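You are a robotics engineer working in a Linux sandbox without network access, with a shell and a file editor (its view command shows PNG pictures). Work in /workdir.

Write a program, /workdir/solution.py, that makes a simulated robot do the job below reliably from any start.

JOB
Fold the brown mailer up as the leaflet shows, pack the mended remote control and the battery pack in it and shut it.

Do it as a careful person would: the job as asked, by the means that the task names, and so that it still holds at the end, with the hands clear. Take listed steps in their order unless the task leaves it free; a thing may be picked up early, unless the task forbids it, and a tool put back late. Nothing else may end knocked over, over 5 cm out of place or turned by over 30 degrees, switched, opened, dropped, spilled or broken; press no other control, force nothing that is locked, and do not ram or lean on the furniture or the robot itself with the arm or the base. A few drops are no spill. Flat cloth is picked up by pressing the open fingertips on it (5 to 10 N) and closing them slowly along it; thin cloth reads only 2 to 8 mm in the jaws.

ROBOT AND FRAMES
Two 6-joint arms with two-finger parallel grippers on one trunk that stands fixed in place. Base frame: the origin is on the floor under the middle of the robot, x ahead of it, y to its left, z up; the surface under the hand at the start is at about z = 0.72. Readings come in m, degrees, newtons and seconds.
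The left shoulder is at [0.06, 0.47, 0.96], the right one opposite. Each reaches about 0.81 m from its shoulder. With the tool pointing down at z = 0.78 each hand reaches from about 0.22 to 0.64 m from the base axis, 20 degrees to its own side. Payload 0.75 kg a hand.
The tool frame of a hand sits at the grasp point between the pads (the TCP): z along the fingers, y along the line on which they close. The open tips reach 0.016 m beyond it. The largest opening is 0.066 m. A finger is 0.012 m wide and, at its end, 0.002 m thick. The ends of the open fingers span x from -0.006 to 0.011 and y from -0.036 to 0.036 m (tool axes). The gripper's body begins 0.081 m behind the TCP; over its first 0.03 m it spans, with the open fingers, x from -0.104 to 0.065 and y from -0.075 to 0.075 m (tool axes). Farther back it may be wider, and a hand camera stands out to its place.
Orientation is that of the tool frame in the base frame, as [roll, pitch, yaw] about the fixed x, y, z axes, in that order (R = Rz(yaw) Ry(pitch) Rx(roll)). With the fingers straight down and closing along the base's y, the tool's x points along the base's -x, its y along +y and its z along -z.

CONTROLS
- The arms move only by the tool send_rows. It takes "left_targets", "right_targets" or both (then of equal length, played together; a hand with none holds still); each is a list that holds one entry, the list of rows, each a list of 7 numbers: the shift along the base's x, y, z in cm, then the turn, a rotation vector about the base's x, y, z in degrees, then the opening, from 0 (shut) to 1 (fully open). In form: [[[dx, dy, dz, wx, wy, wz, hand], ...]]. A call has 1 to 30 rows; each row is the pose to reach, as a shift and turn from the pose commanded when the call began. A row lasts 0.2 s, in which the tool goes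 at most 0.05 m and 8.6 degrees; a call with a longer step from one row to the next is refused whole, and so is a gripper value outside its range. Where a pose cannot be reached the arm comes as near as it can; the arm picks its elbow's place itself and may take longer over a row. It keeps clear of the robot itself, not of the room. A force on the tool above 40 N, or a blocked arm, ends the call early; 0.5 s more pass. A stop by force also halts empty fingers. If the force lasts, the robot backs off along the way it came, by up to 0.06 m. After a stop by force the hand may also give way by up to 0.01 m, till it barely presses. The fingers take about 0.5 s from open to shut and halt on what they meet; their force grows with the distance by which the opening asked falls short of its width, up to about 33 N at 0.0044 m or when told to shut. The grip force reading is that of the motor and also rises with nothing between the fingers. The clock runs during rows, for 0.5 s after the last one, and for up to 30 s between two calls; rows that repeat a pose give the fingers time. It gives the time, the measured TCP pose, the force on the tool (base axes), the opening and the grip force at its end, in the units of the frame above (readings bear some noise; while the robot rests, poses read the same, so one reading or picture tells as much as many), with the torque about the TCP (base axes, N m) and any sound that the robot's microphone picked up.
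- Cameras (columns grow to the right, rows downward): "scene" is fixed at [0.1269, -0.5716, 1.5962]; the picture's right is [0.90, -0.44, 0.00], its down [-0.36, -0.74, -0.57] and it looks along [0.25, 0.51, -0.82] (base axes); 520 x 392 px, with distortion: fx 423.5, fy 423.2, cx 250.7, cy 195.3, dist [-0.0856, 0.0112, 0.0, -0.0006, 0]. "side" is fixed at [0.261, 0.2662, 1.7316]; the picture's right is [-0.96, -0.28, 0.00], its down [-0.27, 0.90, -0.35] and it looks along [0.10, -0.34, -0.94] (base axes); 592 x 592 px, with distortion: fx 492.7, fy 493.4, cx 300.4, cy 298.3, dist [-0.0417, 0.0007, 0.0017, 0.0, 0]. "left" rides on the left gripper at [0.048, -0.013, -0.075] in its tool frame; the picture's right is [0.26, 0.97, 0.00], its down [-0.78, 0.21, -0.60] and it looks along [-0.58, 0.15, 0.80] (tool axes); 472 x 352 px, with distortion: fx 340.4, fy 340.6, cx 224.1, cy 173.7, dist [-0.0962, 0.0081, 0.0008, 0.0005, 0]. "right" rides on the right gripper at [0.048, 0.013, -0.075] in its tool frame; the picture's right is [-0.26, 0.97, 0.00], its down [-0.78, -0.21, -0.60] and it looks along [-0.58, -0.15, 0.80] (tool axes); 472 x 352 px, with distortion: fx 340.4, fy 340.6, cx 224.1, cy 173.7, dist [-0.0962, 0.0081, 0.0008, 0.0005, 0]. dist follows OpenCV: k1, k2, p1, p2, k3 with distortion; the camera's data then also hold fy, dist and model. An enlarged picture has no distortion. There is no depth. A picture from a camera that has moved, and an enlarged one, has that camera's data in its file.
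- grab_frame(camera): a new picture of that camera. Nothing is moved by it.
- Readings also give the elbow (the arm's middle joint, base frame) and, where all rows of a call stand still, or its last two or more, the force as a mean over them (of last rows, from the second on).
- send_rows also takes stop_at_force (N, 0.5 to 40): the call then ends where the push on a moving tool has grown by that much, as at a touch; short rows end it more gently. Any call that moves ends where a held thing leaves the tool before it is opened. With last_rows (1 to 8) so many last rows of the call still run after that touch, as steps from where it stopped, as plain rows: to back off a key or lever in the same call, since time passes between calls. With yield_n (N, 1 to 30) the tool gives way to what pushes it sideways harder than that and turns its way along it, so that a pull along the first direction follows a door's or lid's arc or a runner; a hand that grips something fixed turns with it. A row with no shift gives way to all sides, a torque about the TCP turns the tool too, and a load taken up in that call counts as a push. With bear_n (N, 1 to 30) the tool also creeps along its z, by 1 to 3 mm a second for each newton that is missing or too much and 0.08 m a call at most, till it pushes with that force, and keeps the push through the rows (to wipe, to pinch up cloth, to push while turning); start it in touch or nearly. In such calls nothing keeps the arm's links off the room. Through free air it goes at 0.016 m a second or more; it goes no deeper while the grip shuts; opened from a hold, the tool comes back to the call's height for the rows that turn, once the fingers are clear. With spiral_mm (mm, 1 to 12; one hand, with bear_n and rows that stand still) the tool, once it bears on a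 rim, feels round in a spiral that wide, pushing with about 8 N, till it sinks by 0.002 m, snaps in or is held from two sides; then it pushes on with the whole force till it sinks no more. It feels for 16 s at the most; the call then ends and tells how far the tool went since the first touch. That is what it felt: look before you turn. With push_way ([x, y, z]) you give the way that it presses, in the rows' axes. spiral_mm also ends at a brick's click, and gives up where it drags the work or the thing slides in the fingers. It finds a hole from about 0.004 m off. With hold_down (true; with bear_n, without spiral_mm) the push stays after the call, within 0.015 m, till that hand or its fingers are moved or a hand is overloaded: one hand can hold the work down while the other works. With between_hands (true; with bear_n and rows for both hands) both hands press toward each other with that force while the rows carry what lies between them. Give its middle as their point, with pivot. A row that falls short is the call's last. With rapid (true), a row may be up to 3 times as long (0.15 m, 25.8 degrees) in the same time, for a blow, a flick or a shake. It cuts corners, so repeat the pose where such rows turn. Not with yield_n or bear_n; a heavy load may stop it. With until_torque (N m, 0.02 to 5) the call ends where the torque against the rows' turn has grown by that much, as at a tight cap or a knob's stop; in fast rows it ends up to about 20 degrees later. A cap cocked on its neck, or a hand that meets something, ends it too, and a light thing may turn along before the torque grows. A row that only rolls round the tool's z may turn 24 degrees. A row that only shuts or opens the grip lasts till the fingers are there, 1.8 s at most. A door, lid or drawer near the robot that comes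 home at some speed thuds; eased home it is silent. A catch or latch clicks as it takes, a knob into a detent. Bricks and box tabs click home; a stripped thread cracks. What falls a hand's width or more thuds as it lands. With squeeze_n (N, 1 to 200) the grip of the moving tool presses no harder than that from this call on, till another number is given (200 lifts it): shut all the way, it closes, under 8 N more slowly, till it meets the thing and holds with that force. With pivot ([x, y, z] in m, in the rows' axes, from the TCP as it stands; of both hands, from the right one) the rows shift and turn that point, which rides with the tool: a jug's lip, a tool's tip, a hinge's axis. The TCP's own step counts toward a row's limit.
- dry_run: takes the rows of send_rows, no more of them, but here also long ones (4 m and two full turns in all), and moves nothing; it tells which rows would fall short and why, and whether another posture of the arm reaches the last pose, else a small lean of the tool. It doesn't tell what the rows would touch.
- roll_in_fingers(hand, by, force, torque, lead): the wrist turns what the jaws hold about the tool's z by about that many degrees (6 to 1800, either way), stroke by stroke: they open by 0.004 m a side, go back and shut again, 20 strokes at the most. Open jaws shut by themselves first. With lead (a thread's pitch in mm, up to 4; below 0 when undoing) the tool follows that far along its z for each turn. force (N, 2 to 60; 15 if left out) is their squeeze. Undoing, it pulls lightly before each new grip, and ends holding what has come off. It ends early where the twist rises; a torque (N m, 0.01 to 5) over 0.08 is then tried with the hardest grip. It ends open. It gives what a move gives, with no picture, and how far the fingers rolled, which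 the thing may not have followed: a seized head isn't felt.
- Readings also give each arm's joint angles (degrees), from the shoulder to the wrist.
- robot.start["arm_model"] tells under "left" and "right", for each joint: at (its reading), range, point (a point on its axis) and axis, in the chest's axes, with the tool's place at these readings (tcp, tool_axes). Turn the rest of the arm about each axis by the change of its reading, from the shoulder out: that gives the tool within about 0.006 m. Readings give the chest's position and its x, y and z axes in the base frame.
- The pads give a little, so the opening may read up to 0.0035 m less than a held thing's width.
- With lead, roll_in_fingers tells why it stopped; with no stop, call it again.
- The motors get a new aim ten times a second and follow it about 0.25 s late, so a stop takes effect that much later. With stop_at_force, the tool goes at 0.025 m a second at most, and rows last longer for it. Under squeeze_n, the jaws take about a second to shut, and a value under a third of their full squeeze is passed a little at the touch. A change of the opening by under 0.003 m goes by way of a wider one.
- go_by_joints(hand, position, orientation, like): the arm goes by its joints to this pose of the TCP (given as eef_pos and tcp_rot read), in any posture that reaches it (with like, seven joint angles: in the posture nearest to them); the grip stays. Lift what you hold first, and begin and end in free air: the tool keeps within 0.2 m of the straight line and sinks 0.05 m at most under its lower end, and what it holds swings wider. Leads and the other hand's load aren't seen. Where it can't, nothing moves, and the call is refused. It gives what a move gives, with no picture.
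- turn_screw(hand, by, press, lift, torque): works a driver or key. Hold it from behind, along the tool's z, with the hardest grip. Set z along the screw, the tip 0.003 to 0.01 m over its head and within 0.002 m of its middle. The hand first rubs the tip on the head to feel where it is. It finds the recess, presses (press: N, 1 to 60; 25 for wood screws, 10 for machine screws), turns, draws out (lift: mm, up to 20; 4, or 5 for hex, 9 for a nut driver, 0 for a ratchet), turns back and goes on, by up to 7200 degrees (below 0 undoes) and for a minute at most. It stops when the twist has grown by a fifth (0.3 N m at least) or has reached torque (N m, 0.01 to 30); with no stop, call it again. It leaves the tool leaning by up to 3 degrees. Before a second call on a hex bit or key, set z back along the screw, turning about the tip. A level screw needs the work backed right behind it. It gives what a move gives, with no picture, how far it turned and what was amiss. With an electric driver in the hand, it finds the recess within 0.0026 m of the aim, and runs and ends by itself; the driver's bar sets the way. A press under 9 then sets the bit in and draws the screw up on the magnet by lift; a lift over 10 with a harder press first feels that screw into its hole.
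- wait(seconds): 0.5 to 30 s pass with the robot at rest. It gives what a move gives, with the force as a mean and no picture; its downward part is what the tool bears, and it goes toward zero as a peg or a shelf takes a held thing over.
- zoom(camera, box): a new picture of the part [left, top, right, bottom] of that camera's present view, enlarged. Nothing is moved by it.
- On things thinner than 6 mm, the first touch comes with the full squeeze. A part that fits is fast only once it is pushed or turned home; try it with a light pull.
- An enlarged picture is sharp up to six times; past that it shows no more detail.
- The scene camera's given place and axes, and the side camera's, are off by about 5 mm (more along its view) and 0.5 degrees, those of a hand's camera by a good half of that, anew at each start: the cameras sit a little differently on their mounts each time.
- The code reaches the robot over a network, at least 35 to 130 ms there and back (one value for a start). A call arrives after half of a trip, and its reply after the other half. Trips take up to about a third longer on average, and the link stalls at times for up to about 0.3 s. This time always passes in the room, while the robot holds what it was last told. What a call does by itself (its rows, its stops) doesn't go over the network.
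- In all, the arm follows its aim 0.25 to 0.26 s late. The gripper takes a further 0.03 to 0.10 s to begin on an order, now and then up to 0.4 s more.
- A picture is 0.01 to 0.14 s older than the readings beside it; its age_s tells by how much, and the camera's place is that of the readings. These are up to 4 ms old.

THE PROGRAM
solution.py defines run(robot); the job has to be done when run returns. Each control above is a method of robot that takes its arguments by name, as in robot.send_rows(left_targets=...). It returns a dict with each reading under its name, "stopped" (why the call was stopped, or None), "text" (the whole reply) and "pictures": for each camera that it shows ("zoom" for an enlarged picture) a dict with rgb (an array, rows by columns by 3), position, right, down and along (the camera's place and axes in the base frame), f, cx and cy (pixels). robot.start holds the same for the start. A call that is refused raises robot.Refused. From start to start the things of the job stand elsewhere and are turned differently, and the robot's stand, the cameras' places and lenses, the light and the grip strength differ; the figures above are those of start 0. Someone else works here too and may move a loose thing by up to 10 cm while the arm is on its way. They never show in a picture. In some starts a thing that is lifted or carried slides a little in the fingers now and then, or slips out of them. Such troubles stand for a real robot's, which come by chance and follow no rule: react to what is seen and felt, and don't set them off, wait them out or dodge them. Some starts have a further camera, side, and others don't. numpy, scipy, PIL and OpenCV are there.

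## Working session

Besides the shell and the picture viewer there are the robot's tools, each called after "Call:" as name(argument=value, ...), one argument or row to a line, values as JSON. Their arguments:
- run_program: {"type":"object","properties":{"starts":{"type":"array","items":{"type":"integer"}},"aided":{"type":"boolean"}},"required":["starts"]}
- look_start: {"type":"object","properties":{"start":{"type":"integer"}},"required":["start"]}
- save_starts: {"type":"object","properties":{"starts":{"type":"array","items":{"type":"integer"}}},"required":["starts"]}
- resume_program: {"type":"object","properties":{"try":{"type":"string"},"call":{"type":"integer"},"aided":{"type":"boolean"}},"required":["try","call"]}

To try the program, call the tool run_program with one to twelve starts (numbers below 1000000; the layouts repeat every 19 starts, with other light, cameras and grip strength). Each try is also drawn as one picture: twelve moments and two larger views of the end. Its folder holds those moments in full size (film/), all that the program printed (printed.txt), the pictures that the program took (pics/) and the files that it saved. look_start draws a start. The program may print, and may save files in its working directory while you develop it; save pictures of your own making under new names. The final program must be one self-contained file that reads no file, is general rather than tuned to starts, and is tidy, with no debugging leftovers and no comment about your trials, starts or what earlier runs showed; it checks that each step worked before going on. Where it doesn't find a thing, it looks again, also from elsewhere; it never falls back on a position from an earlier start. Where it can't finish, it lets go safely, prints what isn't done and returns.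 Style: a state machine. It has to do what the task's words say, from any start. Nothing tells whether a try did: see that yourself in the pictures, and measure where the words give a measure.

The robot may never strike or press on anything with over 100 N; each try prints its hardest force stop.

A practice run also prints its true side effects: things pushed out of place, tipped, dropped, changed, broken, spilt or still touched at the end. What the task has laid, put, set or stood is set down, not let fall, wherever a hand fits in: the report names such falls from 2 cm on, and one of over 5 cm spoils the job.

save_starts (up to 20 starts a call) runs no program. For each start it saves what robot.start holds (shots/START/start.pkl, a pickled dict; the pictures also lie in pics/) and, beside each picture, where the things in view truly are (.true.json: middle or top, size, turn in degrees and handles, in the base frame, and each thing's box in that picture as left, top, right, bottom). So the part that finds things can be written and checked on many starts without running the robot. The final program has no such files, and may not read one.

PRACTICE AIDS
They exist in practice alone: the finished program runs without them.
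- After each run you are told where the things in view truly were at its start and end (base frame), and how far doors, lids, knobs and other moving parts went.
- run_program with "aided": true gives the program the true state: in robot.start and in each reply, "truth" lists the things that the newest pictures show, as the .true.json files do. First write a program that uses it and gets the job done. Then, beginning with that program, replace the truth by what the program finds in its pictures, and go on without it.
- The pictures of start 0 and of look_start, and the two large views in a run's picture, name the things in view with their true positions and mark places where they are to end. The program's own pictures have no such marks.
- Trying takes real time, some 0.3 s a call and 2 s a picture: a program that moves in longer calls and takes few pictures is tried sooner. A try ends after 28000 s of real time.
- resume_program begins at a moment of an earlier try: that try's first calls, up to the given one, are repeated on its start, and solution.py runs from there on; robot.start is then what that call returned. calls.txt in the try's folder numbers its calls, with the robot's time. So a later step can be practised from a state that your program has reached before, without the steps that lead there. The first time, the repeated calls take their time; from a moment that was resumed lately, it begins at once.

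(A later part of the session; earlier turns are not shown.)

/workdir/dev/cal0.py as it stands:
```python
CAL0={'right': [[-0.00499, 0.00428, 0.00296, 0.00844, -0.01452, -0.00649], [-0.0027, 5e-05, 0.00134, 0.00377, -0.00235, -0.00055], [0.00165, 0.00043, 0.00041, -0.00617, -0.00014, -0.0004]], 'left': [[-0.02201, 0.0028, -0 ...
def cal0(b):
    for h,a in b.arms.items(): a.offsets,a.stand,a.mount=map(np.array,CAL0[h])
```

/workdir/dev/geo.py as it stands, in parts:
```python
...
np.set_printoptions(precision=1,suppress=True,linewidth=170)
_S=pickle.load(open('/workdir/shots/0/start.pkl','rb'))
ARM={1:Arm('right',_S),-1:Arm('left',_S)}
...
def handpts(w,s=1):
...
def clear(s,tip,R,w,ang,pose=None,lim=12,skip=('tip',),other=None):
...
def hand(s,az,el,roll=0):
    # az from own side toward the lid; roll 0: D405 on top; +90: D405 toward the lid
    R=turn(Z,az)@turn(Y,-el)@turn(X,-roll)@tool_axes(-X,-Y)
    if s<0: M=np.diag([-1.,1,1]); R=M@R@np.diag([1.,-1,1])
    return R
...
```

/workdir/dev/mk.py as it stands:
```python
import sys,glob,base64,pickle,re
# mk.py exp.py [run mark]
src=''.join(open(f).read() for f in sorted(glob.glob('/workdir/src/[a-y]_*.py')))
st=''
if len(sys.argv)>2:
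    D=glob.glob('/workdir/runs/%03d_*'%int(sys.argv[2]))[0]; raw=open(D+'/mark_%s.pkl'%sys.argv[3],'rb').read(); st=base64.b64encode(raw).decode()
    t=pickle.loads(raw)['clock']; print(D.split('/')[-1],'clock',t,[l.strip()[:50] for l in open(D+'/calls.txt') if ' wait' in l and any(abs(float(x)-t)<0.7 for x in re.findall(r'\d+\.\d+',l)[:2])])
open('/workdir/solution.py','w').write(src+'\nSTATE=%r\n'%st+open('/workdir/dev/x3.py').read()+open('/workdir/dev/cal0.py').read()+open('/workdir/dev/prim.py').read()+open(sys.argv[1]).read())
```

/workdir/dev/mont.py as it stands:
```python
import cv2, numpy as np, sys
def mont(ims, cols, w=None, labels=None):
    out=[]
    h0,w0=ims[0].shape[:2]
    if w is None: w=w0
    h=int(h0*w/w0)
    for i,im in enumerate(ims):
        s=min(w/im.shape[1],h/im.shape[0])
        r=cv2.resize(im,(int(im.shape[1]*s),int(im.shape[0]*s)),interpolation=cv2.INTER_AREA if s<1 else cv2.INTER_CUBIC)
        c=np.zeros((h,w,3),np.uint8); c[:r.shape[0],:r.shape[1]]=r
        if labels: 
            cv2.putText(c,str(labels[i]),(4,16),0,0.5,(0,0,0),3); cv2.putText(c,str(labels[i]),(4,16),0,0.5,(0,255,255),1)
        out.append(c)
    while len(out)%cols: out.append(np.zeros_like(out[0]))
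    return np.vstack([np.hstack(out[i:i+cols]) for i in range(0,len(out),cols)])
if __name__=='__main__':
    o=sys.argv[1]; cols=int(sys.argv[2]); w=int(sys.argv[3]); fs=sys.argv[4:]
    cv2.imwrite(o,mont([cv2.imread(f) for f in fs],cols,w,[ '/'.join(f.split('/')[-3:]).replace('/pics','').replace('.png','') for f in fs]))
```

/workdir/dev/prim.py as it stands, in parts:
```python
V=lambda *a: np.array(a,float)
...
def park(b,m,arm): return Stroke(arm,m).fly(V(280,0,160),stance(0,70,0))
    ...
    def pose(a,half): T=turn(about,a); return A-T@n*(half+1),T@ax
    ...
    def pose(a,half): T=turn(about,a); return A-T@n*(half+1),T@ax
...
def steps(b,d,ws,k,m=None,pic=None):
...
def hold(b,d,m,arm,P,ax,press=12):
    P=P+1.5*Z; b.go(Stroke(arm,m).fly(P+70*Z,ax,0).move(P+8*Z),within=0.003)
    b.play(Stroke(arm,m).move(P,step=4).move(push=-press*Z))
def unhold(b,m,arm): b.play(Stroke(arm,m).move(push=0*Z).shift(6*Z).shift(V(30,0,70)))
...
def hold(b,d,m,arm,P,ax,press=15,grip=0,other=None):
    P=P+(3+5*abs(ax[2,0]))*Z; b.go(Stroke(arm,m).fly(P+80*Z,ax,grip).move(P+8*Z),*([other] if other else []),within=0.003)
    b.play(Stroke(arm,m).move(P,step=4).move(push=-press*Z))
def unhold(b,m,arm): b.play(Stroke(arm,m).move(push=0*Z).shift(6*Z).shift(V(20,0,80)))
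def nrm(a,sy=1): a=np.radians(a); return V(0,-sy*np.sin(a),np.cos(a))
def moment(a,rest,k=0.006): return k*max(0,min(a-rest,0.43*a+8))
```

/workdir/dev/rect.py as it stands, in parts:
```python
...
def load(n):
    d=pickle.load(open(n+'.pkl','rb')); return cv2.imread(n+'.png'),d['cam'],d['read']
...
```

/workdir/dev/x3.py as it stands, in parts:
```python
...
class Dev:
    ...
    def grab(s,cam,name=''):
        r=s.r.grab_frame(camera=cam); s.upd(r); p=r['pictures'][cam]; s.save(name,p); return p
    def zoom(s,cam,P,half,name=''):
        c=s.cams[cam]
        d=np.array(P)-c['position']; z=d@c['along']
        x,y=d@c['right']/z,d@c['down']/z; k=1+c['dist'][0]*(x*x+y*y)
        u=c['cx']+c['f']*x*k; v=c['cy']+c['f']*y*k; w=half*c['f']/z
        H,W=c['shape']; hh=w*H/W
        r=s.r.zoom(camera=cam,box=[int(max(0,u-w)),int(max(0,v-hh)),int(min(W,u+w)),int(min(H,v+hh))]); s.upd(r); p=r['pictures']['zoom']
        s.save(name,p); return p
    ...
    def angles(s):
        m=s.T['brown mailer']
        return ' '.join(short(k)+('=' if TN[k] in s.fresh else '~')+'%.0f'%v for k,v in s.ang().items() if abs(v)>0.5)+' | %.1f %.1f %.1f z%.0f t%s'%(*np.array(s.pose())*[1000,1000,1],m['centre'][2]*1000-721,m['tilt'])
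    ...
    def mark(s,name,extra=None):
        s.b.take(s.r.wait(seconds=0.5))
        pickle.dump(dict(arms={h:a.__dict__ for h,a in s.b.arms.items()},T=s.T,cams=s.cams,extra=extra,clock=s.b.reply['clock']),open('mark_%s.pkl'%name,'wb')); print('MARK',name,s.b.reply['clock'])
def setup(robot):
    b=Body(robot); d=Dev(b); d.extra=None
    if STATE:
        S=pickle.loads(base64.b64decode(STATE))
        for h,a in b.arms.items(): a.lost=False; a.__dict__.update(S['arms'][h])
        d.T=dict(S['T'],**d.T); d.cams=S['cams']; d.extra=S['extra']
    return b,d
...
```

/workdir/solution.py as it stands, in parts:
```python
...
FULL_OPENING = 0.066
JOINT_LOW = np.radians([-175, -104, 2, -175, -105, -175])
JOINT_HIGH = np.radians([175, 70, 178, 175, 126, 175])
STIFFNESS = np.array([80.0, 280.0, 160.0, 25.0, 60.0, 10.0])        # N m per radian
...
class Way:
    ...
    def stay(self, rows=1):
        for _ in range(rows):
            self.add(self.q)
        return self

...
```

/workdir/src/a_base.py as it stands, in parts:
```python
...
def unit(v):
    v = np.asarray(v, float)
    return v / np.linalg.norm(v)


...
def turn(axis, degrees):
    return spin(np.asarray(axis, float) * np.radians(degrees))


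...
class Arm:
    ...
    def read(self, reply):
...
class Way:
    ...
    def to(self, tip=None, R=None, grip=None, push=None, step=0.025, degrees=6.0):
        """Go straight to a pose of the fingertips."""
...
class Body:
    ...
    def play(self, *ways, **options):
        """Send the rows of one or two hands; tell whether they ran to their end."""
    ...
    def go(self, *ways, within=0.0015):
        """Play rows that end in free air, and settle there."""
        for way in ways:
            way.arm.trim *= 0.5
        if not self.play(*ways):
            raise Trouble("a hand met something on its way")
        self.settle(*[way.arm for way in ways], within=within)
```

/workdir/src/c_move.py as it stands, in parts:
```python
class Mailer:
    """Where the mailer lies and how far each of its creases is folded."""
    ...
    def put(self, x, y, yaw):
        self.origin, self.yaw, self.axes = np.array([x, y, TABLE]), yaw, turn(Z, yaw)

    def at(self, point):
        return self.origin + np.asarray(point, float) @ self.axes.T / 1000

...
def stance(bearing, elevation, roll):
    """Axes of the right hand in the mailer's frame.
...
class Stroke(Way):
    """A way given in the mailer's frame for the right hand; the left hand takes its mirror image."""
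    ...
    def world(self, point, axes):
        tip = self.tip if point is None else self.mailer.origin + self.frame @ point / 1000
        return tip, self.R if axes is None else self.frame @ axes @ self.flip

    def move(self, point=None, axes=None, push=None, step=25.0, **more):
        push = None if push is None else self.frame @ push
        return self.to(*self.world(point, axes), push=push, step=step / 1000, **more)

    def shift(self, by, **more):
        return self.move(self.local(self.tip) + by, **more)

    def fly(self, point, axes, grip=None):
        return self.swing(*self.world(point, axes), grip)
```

```bash
cd /workdir; cat runs/032_start0/printed.txt | cut -c1-220; echo; cat runs/031_start0/printed.txt | cut -c1-220 | head -30; python3 - <<E
import pickle
S=pickle.load(open('shots/0/start.pkl','rb')); print(S.keys())
E
```

```text
held l tip [-30.1 -18.1   3.1] miss [-0.1  1.9  0.1] F [-2.  -1.1 18.5] op 0.0 | back=11 lid=-1 Rfe=1 Ri=14 Li~16 | 326.1 3.7 -94.2 z0 t0
in r tip [132.8 180.7   6.1] miss [ 4.8  0.7 -1.9] F [ 4.  -3.3  3.4] op 0.3 | back=11 lid=-1 Rfe=1 Rw=-2 Ri=14 Li~16 | 326.1 4.0 -94.0 z0 t0
  0 r tip [128.4 168.2  46.7] miss [ 2.4 -1.7 -2.3] F [-0.5  2.5 -3.1] op 0.3 | back=25 lid=1 Rfe=1 Rw=9 Ri~14 Li~16 | 326.2 4.3 -93.6 z0 t0
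  4 r tip [124.6 138.   85.8] miss [ 2.6 -2.9 -4. ] F [-0.2  4.2 -4.9] op 0.3 | back=39 lid=5 Rfe=1 Rw=26 Ri=14 Li~16 | 326.0 4.4 -93.6 z0 t0
  8 r tip [116.2  90.7 115.1] miss [-1.8 -7.4 -1. ] F [-1.7  3.7 -3.3] op 0.3 | back=11 lid~5 Rfe=1 Rw=17 Ri=14 Li~16 | 326.0 4.4 -93.6 z0 t0
  12 r tip [115.3  26.3 120.4] miss [  0.3 -10.7  -2.1] F [-1.5  1.6 -3.3] op 0.3 | back=11 lid~5 Rfe=1 Rw=17 Ri=14 Li~16 | 326.0 4.4 -93.6 z0 t0
  16 r tip [115.3   2.  113.6] miss [  1.3 -10.3  -2.5] F [-1.5  1.7 -3.1] op 0.3 | back=11 lid~5 Rfe=1 Rw=17 Ri=14 Li~16 | 326.0 4.4 -93.6 z0 t0
back r tip [160.8 154.4  71.6] miss [ 0.8 -2.5 -1. ] F [-0.5  0.3  1.2] op 0.3 | back=11 lid~5 Rfe=1 Rw=17 Ri=14 Li~16 | 326.0 4.4 -93.6 z0 t0
back=12 lid=-2 Rfe=1 Rw=17 Ri=14 Li~16 | 326.5 3.6 -93.6 z0 t0
MARK d 103.5
held l tip [157.2 -16.9   5.7] miss [0.2 1.1 0.2] F [-2.6  1.7 23.7] op 65.9 | back~12 lid=-2 Rfe~1 Rw=17 Ri=14 Li=16 | 326.4 3.6 -93.7 z1 t0
Traceback (most recent call last):
  File "solution.py", line 620, in run
    b.go(Stroke(R,m).move(onwall(t,140,80,off=24)+V(0,35,0),stance(25,17,0)).move(onwall(t,68,75,off=20),stance(30,19,0)))
         ~~~~~~~~~~~~~~~~^^^^^^^^^^^^^^^^^^^^^^^^^^^^^^^^^^^^^^^^^^^^^^^^^^^
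  File "solution.py", line 419, in move
    return self.to(*self.world(point, axes), push=push, step=step / 1000, **more)
           ~~~~~~~^^^^^^^^^^^^^^^^^^^^^^^^^^^^^^^^^^^^^^^^^^^^^^^^^^^^^^^^^^^^^^^
  File "solution.py", line 215, in to
    self.add(self.arm.joints_for(self.tip + (tip - self.tip) * s, spin(about * s) @ self.R))
    ~~~~~~~~^^^^^^^^^^^^^^^^^^^^^^^^^^^^^^^^^^^^^^^^^^^^^^^^^^^^^^^^^^^^^^^^^^^^^^^^^^^^^^^^
  File "solution.py", line 199, in add
    raise Trouble("the %s arm cannot reach there" % self.arm.name)
<run_path>.Trouble: the right arm cannot reach there

held l tip [-29.  -20.5   2.9] miss [ 1.  -0.5 -0.1] F [ 1.1 -1.4 15.3] op 0.0 | back=11 lid=-1 Rfe=1 Ri=14 Li~16 | 326.0 3.8 -94.1 z0 t0
  0 r tip [112.5 190.4  49.7] miss [14.5 11.9 -3.4] F [4.2 2.9 1.1] op 0.0 | back=22 lid=2 Rfe=1 Rw=11 Ri~14 Li~16 | 324.9 6.7 -89.6 z0 t0
  6 r tip [ 70.2 116.1  92.1] miss [ 6.2 12.8  2.8] F [3.5 1.1 0.3] op 0.0 | back=60 lid=7 Rfe=1 Rw=24 Ri~14 Li~16 | 323.0 8.1 -87.1 z0 t0
  12 r tip [72.6 93.9 71.1] miss [20.6 36.5  7.3] F [12.2  4.1  7.5] op 0.0 | back=70 lid=4 Rfe=1 Rw=18 Ri=14 Li~16 | 322.0 8.4 -86.7 z0 t0
back r tip [109.  159.1  85. ] miss [-1.  -0.9  0. ] F [-1.7  3.6 -3.5] op 0.0 | back=38 lid=2 Rfe=1 Rw=20 Ri~14 Li~16 | 322.2 8.3 -86.7 z0 t0
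back=36 lid=2 Rfe=1 Rw=20 Ri=14 Li~16 | 321.2 7.3 -86.8 z1 t0
MARK d 97.5
   TEXT left hand out of reach, approached as far as the arm can: row 1 (row 1: the arm would meet the robot's body; short by 0.008 m and 1.0 degrees)
stopped: out of reach
   TEXT left hand out of reach, approached as far as the arm can: row 1 (row 1: the arm would meet the robot's body; short by 0.004 m and 1.0 degrees)
stopped: out of reach
held l tip [140.2 -22.8  11.5] miss [0. 0. 0.] F [3.3 5.3 2.8] op 0.0 | back~36 lid=2 Rfe~1 Rw=20 Ri~14 Li=16 | 321.0 7.6 -86.9 z2 t0
Traceback (most recent call last):
  File "solution.py", line 616, in run
    for p,be,el in ((V(20,120,58),25,20),(V(-10,95,54),30,24),(V(-30,70,52),33,28)): w.move(p,stance(be,el,0))
                                                                                     ~~~~~~^^^^^^^^^^^^^^^^^^^
  File "solution.py", line 419, in move
    return self.to(*self.world(point, axes), push=push, step=step / 1000, **more)
           ~~~~~~~^^^^^^^^^^^^^^^^^^^^^^^^^^^^^^^^^^^^^^^^^^^^^^^^^^^^^^^^^^^^^^^
  File "solution.py", line 215, in to
    self.add(self.arm.joints_for(self.tip + (tip - self.tip) * s, spin(about * s) @ self.R))
    ~~~~~~~~^^^^^^^^^^^^^^^^^^^^^^^^^^^^^^^^^^^^^^^^^^^^^^^^^^^^^^^^^^^^^^^^^^^^^^^^^^^^^^^^
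  File "solution.py", line 199, in add
    raise Trouble("the %s arm cannot reach there" % self.arm.name)
<run_path>.Trouble: the right arm cannot reach there
dict_keys(['stopped', 'text', 'clock', 'left_eef_pos', 'left_tcp_rot', 'left_wrist_force', 'left_ft_torque', 'left_opening', 'left_gripper_force', 'left_joint angles', 'left_elbow', 'right_eef_pos', 'right_tcp_rot', 'right_wrist_force', 'right_ft_torque', 'right_opening', 'right_gripper_force', 'right_joint angles', 'right_elbow', 'chest position', 'chest axes', 'pictures', 'arm_model'])
```

```bash
cd /workdir; cat > dev/g4.py <<'E'
exec(open('/workdir/dev/geo.py').read())
def onwall(a,x,r,sy=1,off=6):
    a=np.radians(a); return np.array([x,sy*(59+r*np.cos(a)+off*np.sin(a)),1.5+r*np.sin(a)-off*np.cos(a)])
for xc in (0.32,0.38):
  for roll in (-90,):
    print(xc)
    for t,el,lag,be in ((12,24,0,-8),(25,15,0,-8),(40,8,0,-5),(60,5,0,0),(80,0,10,0),(100,0,20,0),(120,-10,25,0),(135,-15,30,0)):
        R=turn(X,t)@hand(1,be,el,roll+lag)
        print(t,clear(1,onwall(t,62,193,off=-12),R,28,{'back':t,('inner',1):15},pose=(xc,0,-90),lim=20))
E
python3 dev/g4.py; python3 - <<'E'
import json,glob
for k in (0,1,2,4):
  for f in glob.glob('/workdir/shots/%d/pics/*scene.true.json'%k):
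    print([t for t in json.load(open(f))['things'] if 'leaf' in t['name']])
E
grep -h -i leaf runs/032_start0/*.txt | head -3; ls runs/032_start0
```

```text
0.32
12 (np.float64(10.48393344820714), {'table': (19, 'rail'), 'lid': (1, 'fing'), 'flap': (-1, 'fing'), 'wing+1': (1, 'fing')}, array([ 25.,  60.,  74., 100.,  48., 127.]))
25 (np.float64(13.582362065592449), {'lid': (1, 'fing'), 'flap': (-4, 'fing'), 'wing+1': (0, 'fing')}, array([ 25.,  56.,  82., 114.,  57., 103.]))
40 (np.float64(17.359007302252735), {'lid': (1, 'fing'), 'flap': (0, 'fing'), 'wing+1': (3, 'fing')}, array([ 25.,  53.,  88., 115.,  67.,  86.]))
60 (np.float64(26.904007990945026), {'lid': (4, 'fing'), 'flap': (1, 'fing'), 'wing+1': (9, 'fing')}, array([ 26.,  43.,  99., 114.,  70.,  64.]))
80 (np.float64(32.969677578287296), {'lid': (1, 'fing'), 'flap': (0, 'fing'), 'wing+1': (6, 'fing')}, array([ 30.,  37., 110., 115.,  75.,  49.]))
100 (np.float64(37.45541504256414), {'lid': (0, 'fing'), 'flap': (-6, 'fing'), 'wing+1': (2, 'fing')}, array([ 35.,  33., 123., 123.,  76.,  30.]))
120 (np.float64(37.514138618853075), {'lid': (-1, 'fing'), 'flap': (-9, 'fing'), 'wing+1': (3, 'fing')}, array([ 39.,  32., 128., 117.,  76.,  13.]))
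135 (np.float64(36.31863788357863), {'slab': (7, 'rail'), 'lid': (-1, 'fing'), 'flap': (-7, 'fing'), 'wing+1': (2, 'fing')}, array([ 43.,  34., 132., 119.,  72.,  -1.]))
0.38
12 (np.float64(-0.014797949578350438), {'table': (19, 'rail'), 'lid': (1, 'fing'), 'flap': (-1, 'fing'), 'wing+1': (1, 'fing')}, array([ 22.,  70.,  51.,  87.,  49., 145.]))
25 (np.float64(4.928395914645074), {'lid': (1, 'fing'), 'flap': (-4, 'fing'), 'wing+1': (0, 'fing')}, array([ 22.,  65.,  62., 104.,  56., 116.]))
40 (np.float64(9.418182036350863), {'lid': (1, 'fing'), 'flap': (0, 'fing'), 'wing+1': (3, 'fing')}, array([ 22.,  61.,  69., 109.,  65.,  97.]))
60 (np.float64(19.905109359385307), {'lid': (4, 'fing'), 'flap': (1, 'fing'), 'wing+1': (9, 'fing')}, array([ 23.,  50.,  83., 108.,  68.,  74.]))
80 (np.float64(27.005154766942308), {'lid': (1, 'fing'), 'flap': (0, 'fing'), 'wing+1': (6, 'fing')}, array([ 26.,  43.,  96., 110.,  74.,  58.]))
100 (np.float64(32.85883767263096), {'lid': (0, 'fing'), 'flap': (-6, 'fing'), 'wing+1': (2, 'fing')}, array([ 30.,  37., 111., 116.,  75.,  38.]))
120 (np.float64(33.621145966564846), {'lid': (-1, 'fing'), 'flap': (-9, 'fing'), 'wing+1': (3, 'fing')}, array([ 33.,  36., 117., 109.,  75.,  21.]))
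135 (np.float64(33.292557164363906), {'lid': (-1, 'fing'), 'flap': (-7, 'fing'), 'wing+1': (2, 'fing')}, array([ 36.,  37., 121., 110.,  71.,   7.]))
[]
[]
[]
[]
calls.txt
film
film.png
mark_d.pkl
pics
printed.txt
solution.py
v01_.pkl
v01_.png
```

```bash
cd /workdir; cat > dev/e21.py <<'E'
def fork(t,x=62,r=193,w=28,el=None,lead=0):
    el=np.interp(t,[12,25,40,60,80,100,120,135],[24,15,8,5,0,0,-10,-15]); lag=np.interp(t,[60,135],[0,25]); be=np.interp(t,[25,60],[-8,0])
    Q=turn(X,t)@stance(be,el,-90+lag); u=Q[:,1]*np.sign(Q[:,1]@nrm(t))
    return onwall(t+lead,x,r,off=2+max(0,20*np.tan(np.radians(el-5))))+u*w/2,Q
def run(robot):
    b,d=setup(robot); cal0(b); L,R=b.left,b.right; m=Mailer(*d.pose())
    hold(b,d,m,L,V(-30,-20,0),stance(5,50,-90),press=18); d.st(L,m,'held'); m.put(*d.pose())
    p,Q=fork(11); p=p-4*Z
    b.go(Stroke(R,m).fly(p+V(45,0,70),Q,28/66).move(p+V(36,0,4)))
    b.play(Stroke(R,m).move(p,step=12)); d.st(R,m,'in'); d.zoom('scene',m.at(p),0.12)
    w=Stroke(R,m)
    for t in np.arange(16,106,6): w.move(*fork(t),push=moment(t,12,0.005)/193*1000*nrm(t),degrees=12)
    steps(b,d,[w],4,m); d.grab('side'); d.grab('scene')
    w=Stroke(R,m)
    for t in np.arange(95,49,-9): w.move(*fork(t),push=0*Z,degrees=15)
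    b.play(w); d.st(R,m,'back')
    unhold(b,m,L); print(d.angles()); d.mark('d')
    m.put(*d.pose()); hold(b,d,m,L,V(157,-18,0),stance(0,60,0),press=24,grip=1); d.st(L,m,'held'); m.put(*d.pose())
    w=Stroke(R,m)
    for t in np.arange(58,132,7): w.move(*fork(t),push=moment(t,50,0.005)/193*1000*nrm(t),degrees=15)
    steps(b,d,[w],4,m); d.grab('side'); d.grab('scene')
    w=Stroke(R,m)
    for t in np.arange(120,60,-9): w.move(*fork(t),push=0*Z,degrees=15)
    b.play(w); d.st(R,m,'back')
E
python3 dev/mk.py dev/e21.py 30 c
```

```text
030_start0 clock 77.6 ['44 77.6 s wait']
```

Call:
resume_program(
  try="030_start0",
  call=44,
  aided=true,
)

```text
start 0: the program ran to its end; ended at 122 s after 25 calls; force stops 0; side effects: post box flap is still touched; post box left roll is still touched; picture: runs/033_start0/film.png
truly, at the start (base frame, m): brown mailer middle [0.339, 0.045, 0.721], turned -97.0 degrees; mended remote control middle [0.27, -0.321, 0.728], turned -86.0 degrees; brown mailer inside top [0.343, 0.044, 0.723], turned -97.0 degrees; battery pack middle [0.475, -0.362, 0.728], turned -88.0 degrees; brown mailer back wall middle [0.428, 0.034, 0.721], turned to -0.0 degrees (shut 90.0, open 0.0); brown mailer front wall middle [0.25, 0.055, 0.721], turned to 0.0 degrees (shut 90.0, open 0.0); brown mailer left outer wall middle [0.354, 0.173, 0.721], turned to -0.0 degrees (shut 90.0, open 0.0); brown mailer right outer wall middle [0.324, -0.083, 0.721], turned to -0.0 degrees (shut 90.0, open 0.0); brown mailer left back ear middle [0.441, 0.155, 0.721], turned to 0.0 degrees (shut 90.0, open 0.0); brown mailer right back ear middle [0.412, -0.086, 0.721], turned to 0.0 degrees (shut 90.0, open 0.0); brown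 mailer left front ear middle [0.265, 0.175, 0.721], turned to -0.0 degrees (shut 90.0, open 0.0); brown mailer left wall top middle [0.358, 0.206, 0.721], turned to 0.0 degrees (shut 90.0, open 0.0); brown mailer right front ear middle [0.237, -0.065, 0.721], turned to -0.0 degrees (shut 90.0, open 0.0); brown mailer lid middle [0.515, 0.024, 0.721], turned to -0.0 degrees (shut 90.0, open 0.0); brown mailer right wall top middle [0.32, -0.117, 0.721], turned to 0.0 degrees (shut 90.0, open 0.0); brown mailer right inner wall middle [0.316, -0.15, 0.721], turned to 0.0 degrees (shut 90.0, open 0.0)
truly, at the end (base frame, m): brown mailer middle [0.323, 0.003, 0.722], turned -95.0 degrees; mended remote control middle [0.27, -0.321, 0.728], turned -86.0 degrees; brown mailer inside top [0.327, 0.003, 0.723], turned -95.0 degrees; battery pack middle [0.475, -0.362, 0.728], turned -88.0 degrees; brown mailer left wall top middle [0.338, 0.165, 0.721], turned to -0.6 degrees (shut 90.0, open 0.0); brown mailer left inner wall middle [0.341, 0.197, 0.729], turned to 15.6 degrees (shut 90.0, open 0.0); brown mailer left outer wall middle [0.335, 0.131, 0.722], turned to -0.1 degrees (shut 90.0, open 0.0); brown mailer tuck flap middle [0.467, -0.01, 0.905], turned to -0.0 degrees (shut 90.0, open 0.0); brown mailer right lid wing middle [0.422, -0.116, 0.83], turned to -0.1 degrees (shut 90.0, open 0.0); brown mailer left front ear middle [0.246, 0.132, 0.722], turned to 0.2 degrees (shut 90.0, open 0.0); brown mailer left back ear middle [0.405, 0.117, 0.748], turned to 0.1 degrees (shut 90.0, open 0.0); brown mailer lid middle [0.432, -0.007, 0.829], turned to 1.4 degrees (shut 90.0, open 0.0); brown mailer left lid wing middle [0.442, 0.102, 0.83], turned to 0.1 degrees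 (shut 90.0, open 0.0); brown mailer right back ear middle [0.383, -0.124, 0.748], turned to 0.2 degrees (shut 90.0, open 0.0); brown mailer back wall middle [0.395, -0.004, 0.749], turned to 64.0 degrees (shut 90.0, open 0.0); brown mailer front wall middle [0.234, 0.011, 0.722], turned to 0.1 degrees (shut 90.0, open 0.0)
truly, parts that move: brown mailer back wall turns from 90 (shut) to 0 (open) degrees: -0 at the start, -0 to 97.5 on the way, 64 at the end; brown mailer front wall turns from 90 (shut) to 0 (open) degrees: 0 at the start, 0 to 0.1 on the way, 0.1 at the end; brown mailer left outer wall turns from 90 (shut) to 0 (open) degrees: -0 at the start, -0.2 to 0.1 on the way, -0.1 at the end; brown mailer right outer wall turns from 90 (shut) to 0 (open) degrees: -0 at the start, -0 to -0 on the way, 0 at the end; brown mailer left back ear turns from 90 (shut) to 0 (open) degrees: 0 at the start, 0 to 0.1 on the way, 0.1 at the end; brown mailer right back ear turns from 90 (shut) to 0 (open) degrees: 0 at the start, 0 to 0.2 on the way, 0.2 at the end; brown mailer left front ear turns from 90 (shut) to 0 (open) degrees: -0 at the start, -0 to 0.2 on the way, 0.2 at the end; brown mailer left wall top turns from 90 (shut) to 0 (open) degrees: 0 at the start, -0.6 to 0.4 on the way, -0.6 at the end
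held l tip [-29.2 -20.9   2.8] miss [ 0.8 -0.9 -0.2] F [ 2.5 -1.4 18.8] op 0.0 | back=11 lid=-1 Rfe=1 Ri=14 Li~16 | 326.0 3.8 -94.1 z0 t0
in r tip [ 58.5 249.5  37.1] miss [ 2.1  1.  -1.2] F [ 2.4 -4.4  3.9] op 27.8 | back=11 lid=-1 Rfe=1 Ri=14 Li~16 | 326.1 3.7 -94.2 z0 t0
  0 r tip [ 60.3 214.7 114.4] miss [ 0.9  0.9 -3.3] F [-1.8  4.3 -4.3] op 28.2 | back=30 lid=5 Rfe=1 Ri~14 Li~16 | 326.0 3.7 -94.1 z0 t0
  4 r tip [ 61.4 152.  168. ] miss [ 0.7  0.8 -3.5] F [-2.1  5.1 -3.3] op 28.3 | back=50 lid=10 Rfe=1 Ri~14 Li~16 | 326.0 3.8 -94.1 z0 t0
  8 r tip [ 62.6  73.2 193.2] miss [ 0.6 -1.2 -2.9] F [-0.3  4.6 -1.9] op 28.3 | back=75 lid=10 Rfe=1 Ri~14 Li~16 | 326.0 3.7 -94.2 z0 t0
  12 r tip [ 62.    9.8 188.7] miss [-0.  -3.7 -4. ] F [-2.4  4.5 -2. ] op 28.2 | back=95 lid=10 Rfe=1 Ri~14 Li~16 | 325.9 3.7 -94.1 z0 t0
back r tip [ 59.4 172.3 154.4] miss [-1.  -2.1 -2.3] F [ 1.  -2.9  1.9] op 27.9 | back=49 lid=2 Rfe=1 Ri~14 Li~16 | 326.0 3.7 -94.2 z0 t0
back=49 lid=2 Rfe=1 Ri~14 Li~16 | 326.0 3.7 -94.2 z0 t0
MARK d 106.4
held l tip [157.8 -16.2   5.7] miss [0.8 1.8 0.2] F [-1.6  1.3 26.1] op 65.8 | back=48 lid=2 Rfe~1 Ri~14 Li=16 | 325.8 3.6 -94.3 z1 t0
  0 r tip [ 61.6 105.1 185.3] miss [ 0.1 -2.5 -4.4] F [-1.8  4.1 -3.5] op 28.3 | back=70 lid=3 Rfe~1 Ri~14 Li=16 | 325.8 3.7 -94.2 z1 t0
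  4 r tip [ 61.3   8.8 188.4] miss [-0.7 -4.7 -4.4] F [-2.1  3.  -3.3] op 28.4 | back=98 lid=6 Rfe~1 Ri~14 Li=16 | 324.9 3.6 -94.5 z1 t0
  8 r tip [ 64.3 -76.5 149. ] miss [-0.5 -5.  -2.3] F [-0.7  1.6  1.4] op 28.3 | back~98 lid=7 Rfe=1 Ri~14 Lt=-1 Li=16 | 322.9 2.9 -95.2 z1 t0
back r tip [ 60.3 125.9 181.5] miss [-0.9 -0.9 -1.6] F [ 1.3 -3.2  2. ] op 28.1 | back=64 lid=1 Rfe~1 Ri~14 Lt=-1 Li=16 | 323.0 2.9 -95.2 z1 t0
```

```bash
cd /workdir; python3 dev/mont.py view/m.png 3 560 runs/033_start0/v0*.png
```

```text
(no output)
```

View /workdir/view/m.png

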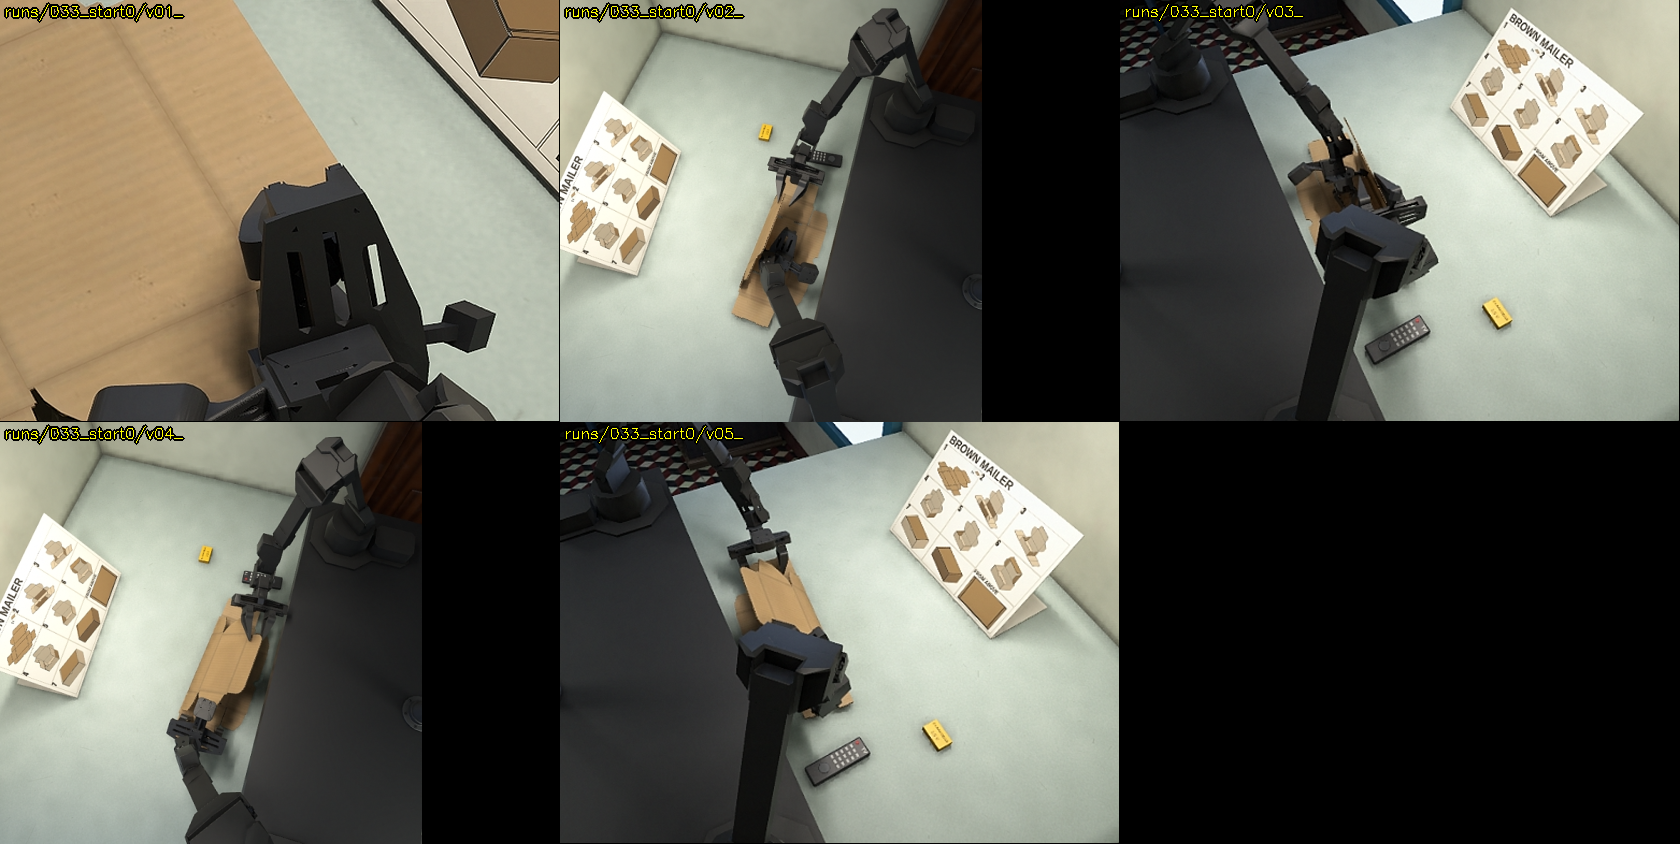

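```bash
cd /workdir
cat >> dev/prim.py <<'E'
def fork(t,x=62,r=193):
    el=np.interp(t,[12,25,40,60,80,100,120,140,160,176],[24,15,8,5,0,0,-8,-14,-22,-30]); lag=np.interp(t,[60,120,176],[0,15,0]); be=np.interp(t,[25,60],[-8,0])
    w=np.interp(t,[150,176],[28,18]); x=x+np.interp(t,[150,176],[0,5])
    Q=turn(X,t)@stance(be,el,-90+lag); u=Q[:,1]*np.sign(Q[:,1]@nrm(t))
    return dict(point=onwall(t,x,r,off=2+max(0,20*np.tan(np.radians(el-5))))+u*w/2,axes=Q,grip=w/66)
E
cat > dev/e22.py <<'E'
def run(robot):
    b,d=setup(robot); cal0(b); L,R=b.left,b.right; m=Mailer(*d.pose())
    H=V(-20,-20,3); HA=stance(5,55,-90)
    hold(b,d,m,L,H-3*Z,HA,press=18); d.st(L,m,'held'); m.put(*d.pose())
    f=fork(11); p=f['point']-4*Z
    b.go(Stroke(R,m).fly(p+V(45,0,70),f['axes'],28/66).move(p+V(36,0,4)))
    w=Stroke(R,m).move(p,step=12)
    for t in np.arange(16,96,6): w.move(**fork(t),push=moment(t,12,0.004)/193*1000*nrm(t),degrees=12)
    for t in (82,72,62): w.move(**fork(t),push=moment(t,42,0.004)/193*1000*nrm(t),degrees=15)
    b.play(w); d.st(R,m,'up')
    u,v=Stroke(L,m),Stroke(R,m); p0=np.array([*m.origin[:2],m.yaw]); goal=V(0.39,0,-90); n=8
    for k in range(1,n+1):
        m.put(*(p0+(goal-p0)*k/n)); p,Q=Stroke(L,m).world(H,HA); u.to(p,Q,push=10*(0.4*unit(p-u.tip)-Z))
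        f=fork(62); v.to(*Stroke(R,m).world(f['point'],f['axes']))
    b.play(u,v); d.st(L,m,'dragged')
    b.play(Stroke(L,m).move(push=-10*Z),Stroke(R,m).move(**fork(46),push=0*Z,degrees=10))
    unhold(b,m,L); print(d.angles()); d.mark('d')
    m.put(*d.pose()); hold(b,d,m,L,V(154,0,0),stance(0,42,0),press=24,grip=1); d.st(L,m,'held'); m.put(*d.pose())
    w=Stroke(R,m)
    for t in np.linspace(54,174,16): w.move(**fork(t),push=moment(t,45,0.004)/193*1000*nrm(t),degrees=15)
    steps(b,d,[w],4,m); d.grab('side'); d.grab('scene')
    w=Stroke(R,m)
    for t in np.linspace(165,88,9): w.move(**fork(t),push=moment(t,86,0.004)/193*1000*nrm(t),degrees=15)
    b.play(w.shift(V(60,0,0))); d.st(R,m,'back'); unhold(b,m,L); b.play(park(b,m,L),park(b,m,R)); d.grab('side'); print(d.angles()); d.mark('e')
E
python3 dev/mk.py dev/e22.py 30 c
```

```text
030_start0 clock 77.6 ['44 77.6 s wait']
```

Call:
resume_program(
  try="030_start0",
  call=44,
  aided=true,
)

```text
start 0: the program crashed; ended at 78 s after 0 calls; force stops 0; side effects: none; picture: runs/034_start0/film.png
truly, at the start (base frame, m): brown mailer middle [0.339, 0.045, 0.721], turned -97.0 degrees; mended remote control middle [0.27, -0.321, 0.728], turned -86.0 degrees; brown mailer inside top [0.343, 0.044, 0.723], turned -97.0 degrees; battery pack middle [0.475, -0.362, 0.728], turned -88.0 degrees; brown mailer back wall middle [0.428, 0.034, 0.721], turned to -0.0 degrees (shut 90.0, open 0.0); brown mailer front wall middle [0.25, 0.055, 0.721], turned to 0.0 degrees (shut 90.0, open 0.0); brown mailer left outer wall middle [0.354, 0.173, 0.721], turned to -0.0 degrees (shut 90.0, open 0.0); brown mailer right outer wall middle [0.324, -0.083, 0.721], turned to -0.0 degrees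 (shut 90.0, open 0.0); brown mailer left back ear middle [0.441, 0.155, 0.721], turned to 0.0 degrees (shut 90.0, open 0.0); brown mailer right back ear middle [0.412, -0.086, 0.721], turned to 0.0 degrees (shut 90.0, open 0.0); brown mailer left front ear middle [0.265, 0.175, 0.721], turned to -0.0 degrees (shut 90.0, open 0.0); brown mailer left wall top middle [0.358, 0.206, 0.721], turned to 0.0 degrees (shut 90.0, open 0.0); brown mailer right front ear middle [0.237, -0.065, 0.721], turned to -0.0 degrees (shut 90.0, open 0.0); brown mailer lid middle [0.515, 0.024, 0.721], turned to -0.0 degrees (shut 90.0, open 0.0); brown mailer right wall top middle [0.32, -0.117, 0.721], turned to 0.0 degrees (shut 90.0, open 0.0); brown mailer right inner wall middle [0.316, -0.15, 0.721], turned to 0.0 degrees (shut 90.0, open 0.0)
truly, at the end (base frame, m): brown mailer middle [0.326, 0.004, 0.722], turned -94.0 degrees; mended remote control middle [0.27, -0.321, 0.728], turned -86.0 degrees; brown mailer inside top [0.33, 0.004, 0.723], turned -94.0 degrees; battery pack middle [0.475, -0.362, 0.728], turned -88.0 degrees; brown mailer right inner wall middle [0.312, -0.191, 0.729], turned to 14.0 degrees (shut 90.0, open 0.0); brown mailer left inner wall middle [0.34, 0.198, 0.73], turned to 15.6 degrees (shut 90.0, open 0.0); brown mailer right wall top middle [0.314, -0.159, 0.722], turned to 0.1 degrees (shut 90.0, open 0.0); brown mailer left wall top middle [0.338, 0.166, 0.722], turned to 0.4 degrees (shut 90.0, open 0.0); brown mailer right outer wall middle [0.317, -0.125, 0.722], turned to 0.0 degrees (shut 90.0, open 0.0); brown mailer left outer wall middle [0.335, 0.133, 0.722], turned to -0.0 degrees (shut 90.0, open 0.0); brown mailer right back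 ear middle [0.404, -0.123, 0.727], turned to 0.2 degrees (shut 90.0, open 0.0); brown mailer left front ear middle [0.247, 0.131, 0.722], turned to 0.0 degrees (shut 90.0, open 0.0); brown mailer left back ear middle [0.422, 0.118, 0.727], turned to 0.1 degrees (shut 90.0, open 0.0); brown mailer right front ear middle [0.229, -0.111, 0.722], turned to 0.7 degrees (shut 90.0, open 0.0); brown mailer right lid wing middle [0.494, -0.118, 0.744], turned to 0.0 degrees (shut 90.0, open 0.0); brown mailer left lid wing middle [0.51, 0.1, 0.744], turned to 0.1 degrees (shut 90.0, open 0.0)
truly, parts that move: brown mailer back wall turns from 90 (shut) to 0 (open) degrees: -0 at the start, -0 to -0 on the way, -0 at the end; brown mailer front wall turns from 90 (shut) to 0 (open) degrees: 0 at the start, 0 to 0 on the way, 0 at the end; brown mailer left outer wall turns from 90 (shut) to 0 (open) degrees: -0 at the start, -0 to -0 on the way, -0 at the end; brown mailer right outer wall turns from 90 (shut) to 0 (open) degrees: -0 at the start, -0 to -0 on the way, 0 at the end; brown mailer left back ear turns from 90 (shut) to 0 (open) degrees: 0 at the start, 0 to 0.1 on the way, 0.1 at the end; brown mailer right back ear turns from 90 (shut) to 0 (open) degrees: 0 at the start, 0 to 0.2 on the way, 0.2 at the end; brown mailer left front ear turns from 90 (shut) to 0 (open) degrees: -0 at the start, -0 to -0 on the way, 0 at the end; brown mailer left wall top turns from 90 (shut) to 0 (open) degrees: 0 at the start, 0 to 0.4 on the way, 0.4 at the end
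Traceback (most recent call last):
  File "solution.py", line 613, in run
    hold(b,d,m,L,H-3*Z,HA,press=18); d.st(L,m,'held'); m.put(*d.pose())
    ~~~~^^^^^^^^^^^^^^^^^^^^^^^^^^^
  File "solution.py", line 600, in hold
    P=P+(3+5*abs(ax[2,0]))*Z; b.go(Stroke(arm,m).fly(P+80*Z,ax,grip).move(P+8*Z),*([other] if other else []),within=0.003)
                                   ~~~~~~~~~~~~~~~~~^^^^^^^^^^^^^^^^
  File "solution.py", line 425, in fly
    return self.swing(*self.world(point, axes), grip)
           ~~~~~~~~~~^^^^^^^^^^^^^^^^^^^^^^^^^^^^^^^^
  File "solution.py", line 241, in swing
    self.add(q)
    ~~~~~~~~^^^
  File "solution.py", line 199, in add
    raise Trouble("the %s arm cannot reach there" % self.arm.name)
<run_path>.Trouble: the left arm cannot reach there
```

```bash
cd /workdir; cat > dev/dry.py <<'E'
# local dry run of solution.py: perfect arms, checks reach, slab, table, hand-hand
import sys,pickle,numpy as np,traceback
G={}; exec(open('/workdir/dev/geo.py').read(),G); handpts=G['handpts']
from scipy.spatial import cKDTree
N={}; exec(compile(open('/workdir/solution.py').read(),'solution.py','exec'),N)
class Rb:
    start=pickle.load(open('/workdir/shots/0/start.pkl','rb')); Refused=Exception
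    def wait(s,**k): return s.start
def cloud(a,q,g):
    tip,R=a.pose(q); P,L=handpts(66*g,-a.side); return tip+P@R.T/1000,L
rows=[0]
def play(s,*ways,**o):
    n=max(len(w.rows) for w in ways); rows[0]+=n+3; worst={}
    def put(k,v,i,l=''):
        if k not in worst or v<worst[k][0]: worst[k]=(round(float(v)),i,str(l))
    for w in ways: w.stay(n-len(w.rows))
    for i in range(n):
        for w in ways: a=w.arm; a.q=a.goal=w.rows[i][0]; a.grip=w.rows[i][1]; a.push=w.rows[i][2]; a.opening=0.066*a.grip
        C={h:cloud(a,a.q,a.grip) for h,a in s.arms.items()}
        for w in ways:
            a=w.arm; P,L=C[a.name]; h=a.name[0]; q=a.q
            put(h+'room',np.degrees(min((q-N['JOINT_LOW']).min(),(N['JOINT_HIGH']-q).min(),abs(q[4]))),i,np.degrees(q).round())
            m=(L!='tip')&(L!='fing'); z=(P[m,2]-0.72)*1000; put(h+'table',z.min(),i,L[m][z.argmin()])
            k=np.maximum(P[:,0]-0.185,P[:,2]-0.84)*1000; put(h+'slab',k.min(),i,L[k.argmin()])
        D=cKDTree(C['left'][0]).query(C['right'][0][::2])[0]*1000; put('hands',D.min()-4,i,C['right'][1][::2][D.argmin()])
    bad={k:v for k,v in worst.items() if v[0]<8}
    if bad: print('line',[f.lineno for f in traceback.extract_stack() if f.filename=='solution.py'],'of',n,bad)
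    return True
N['Body'].play=play; N['Body'].take=lambda s,r:None; N['Body'].settle=lambda s,*a,**k:None
D=N['Dev']
for f in ('grab','zoom','st','mark'): setattr(D,f,lambda *a,**k:None)
D.angles=lambda s:''
last=[None]; put0=N['Mailer'].put; pose0=D.pose
def put(s,*p): last[0]=p; put0(s,*p)
N['Mailer'].put=put; D.pose=lambda s: last[0] or pose0(s)
setup0=N['setup']
def setup(r):
    b,d=setup0(r)
    if N['STATE']: d.T=pickle.loads(N['base64'].b64decode(N['STATE']))['T']; d.fresh=set(d.T)
    return b,d
N['setup']=setup; N['print']=lambda *a,**k:None; N['tipzoom']=lambda *a,**k:None
try: N['run'](Rb()); print('dry ok, about %.0f s'%(rows[0]*0.2))
except Exception as e: print('DRY FAIL',repr(e),[(f.lineno,f.line[:110]) for f in traceback.extract_tb(e.__traceback__) if f.filename=='solution.py'][:2])
E
echo "import os; os.system('python3 /workdir/dev/dry.py')" >> dev/mk.py
sed -i 's/open(.\/workdir\/solution.py.,.w.).write(\(.*\))$/f=open("\/workdir\/solution.py","w"); f.write(\1); f.close()/' dev/mk.py
sed -i 's/HA=stance(5,55,-90)/HA=stance(10,48,-90)/; s/H=V(-20,-20,3)/H=V(-25,-20,3)/' dev/e22.py; python3 dev/mk.py dev/e22.py 30 c
```

```text
line [619] of 24 {'rtable': (4, 3, 'rail')}
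line [630, 547] of 4 {'rtable': (-3, 3, 'rail')}
line [633] of 21 {'rtable': (4, 0, 'rail')}
dry ok, about 52 s
030_start0 clock 77.6 ['44 77.6 s wait']
```

```bash
cd /workdir; sed -i 's/\[24,15,8,5,0,0,-8,-14,-22,-30\]/[26,15,8,5,0,0,-8,-14,-23,-35]/' dev/prim.py; python3 dev/mk.py dev/e22.py 30 c
```

```text
line [619] of 24 {'rtable': (7, 3, 'rail')}
line [630, 547] of 4 {'rtable': (6, 3, 'rail')}
dry ok, about 52 s
030_start0 clock 77.6 ['44 77.6 s wait']
```

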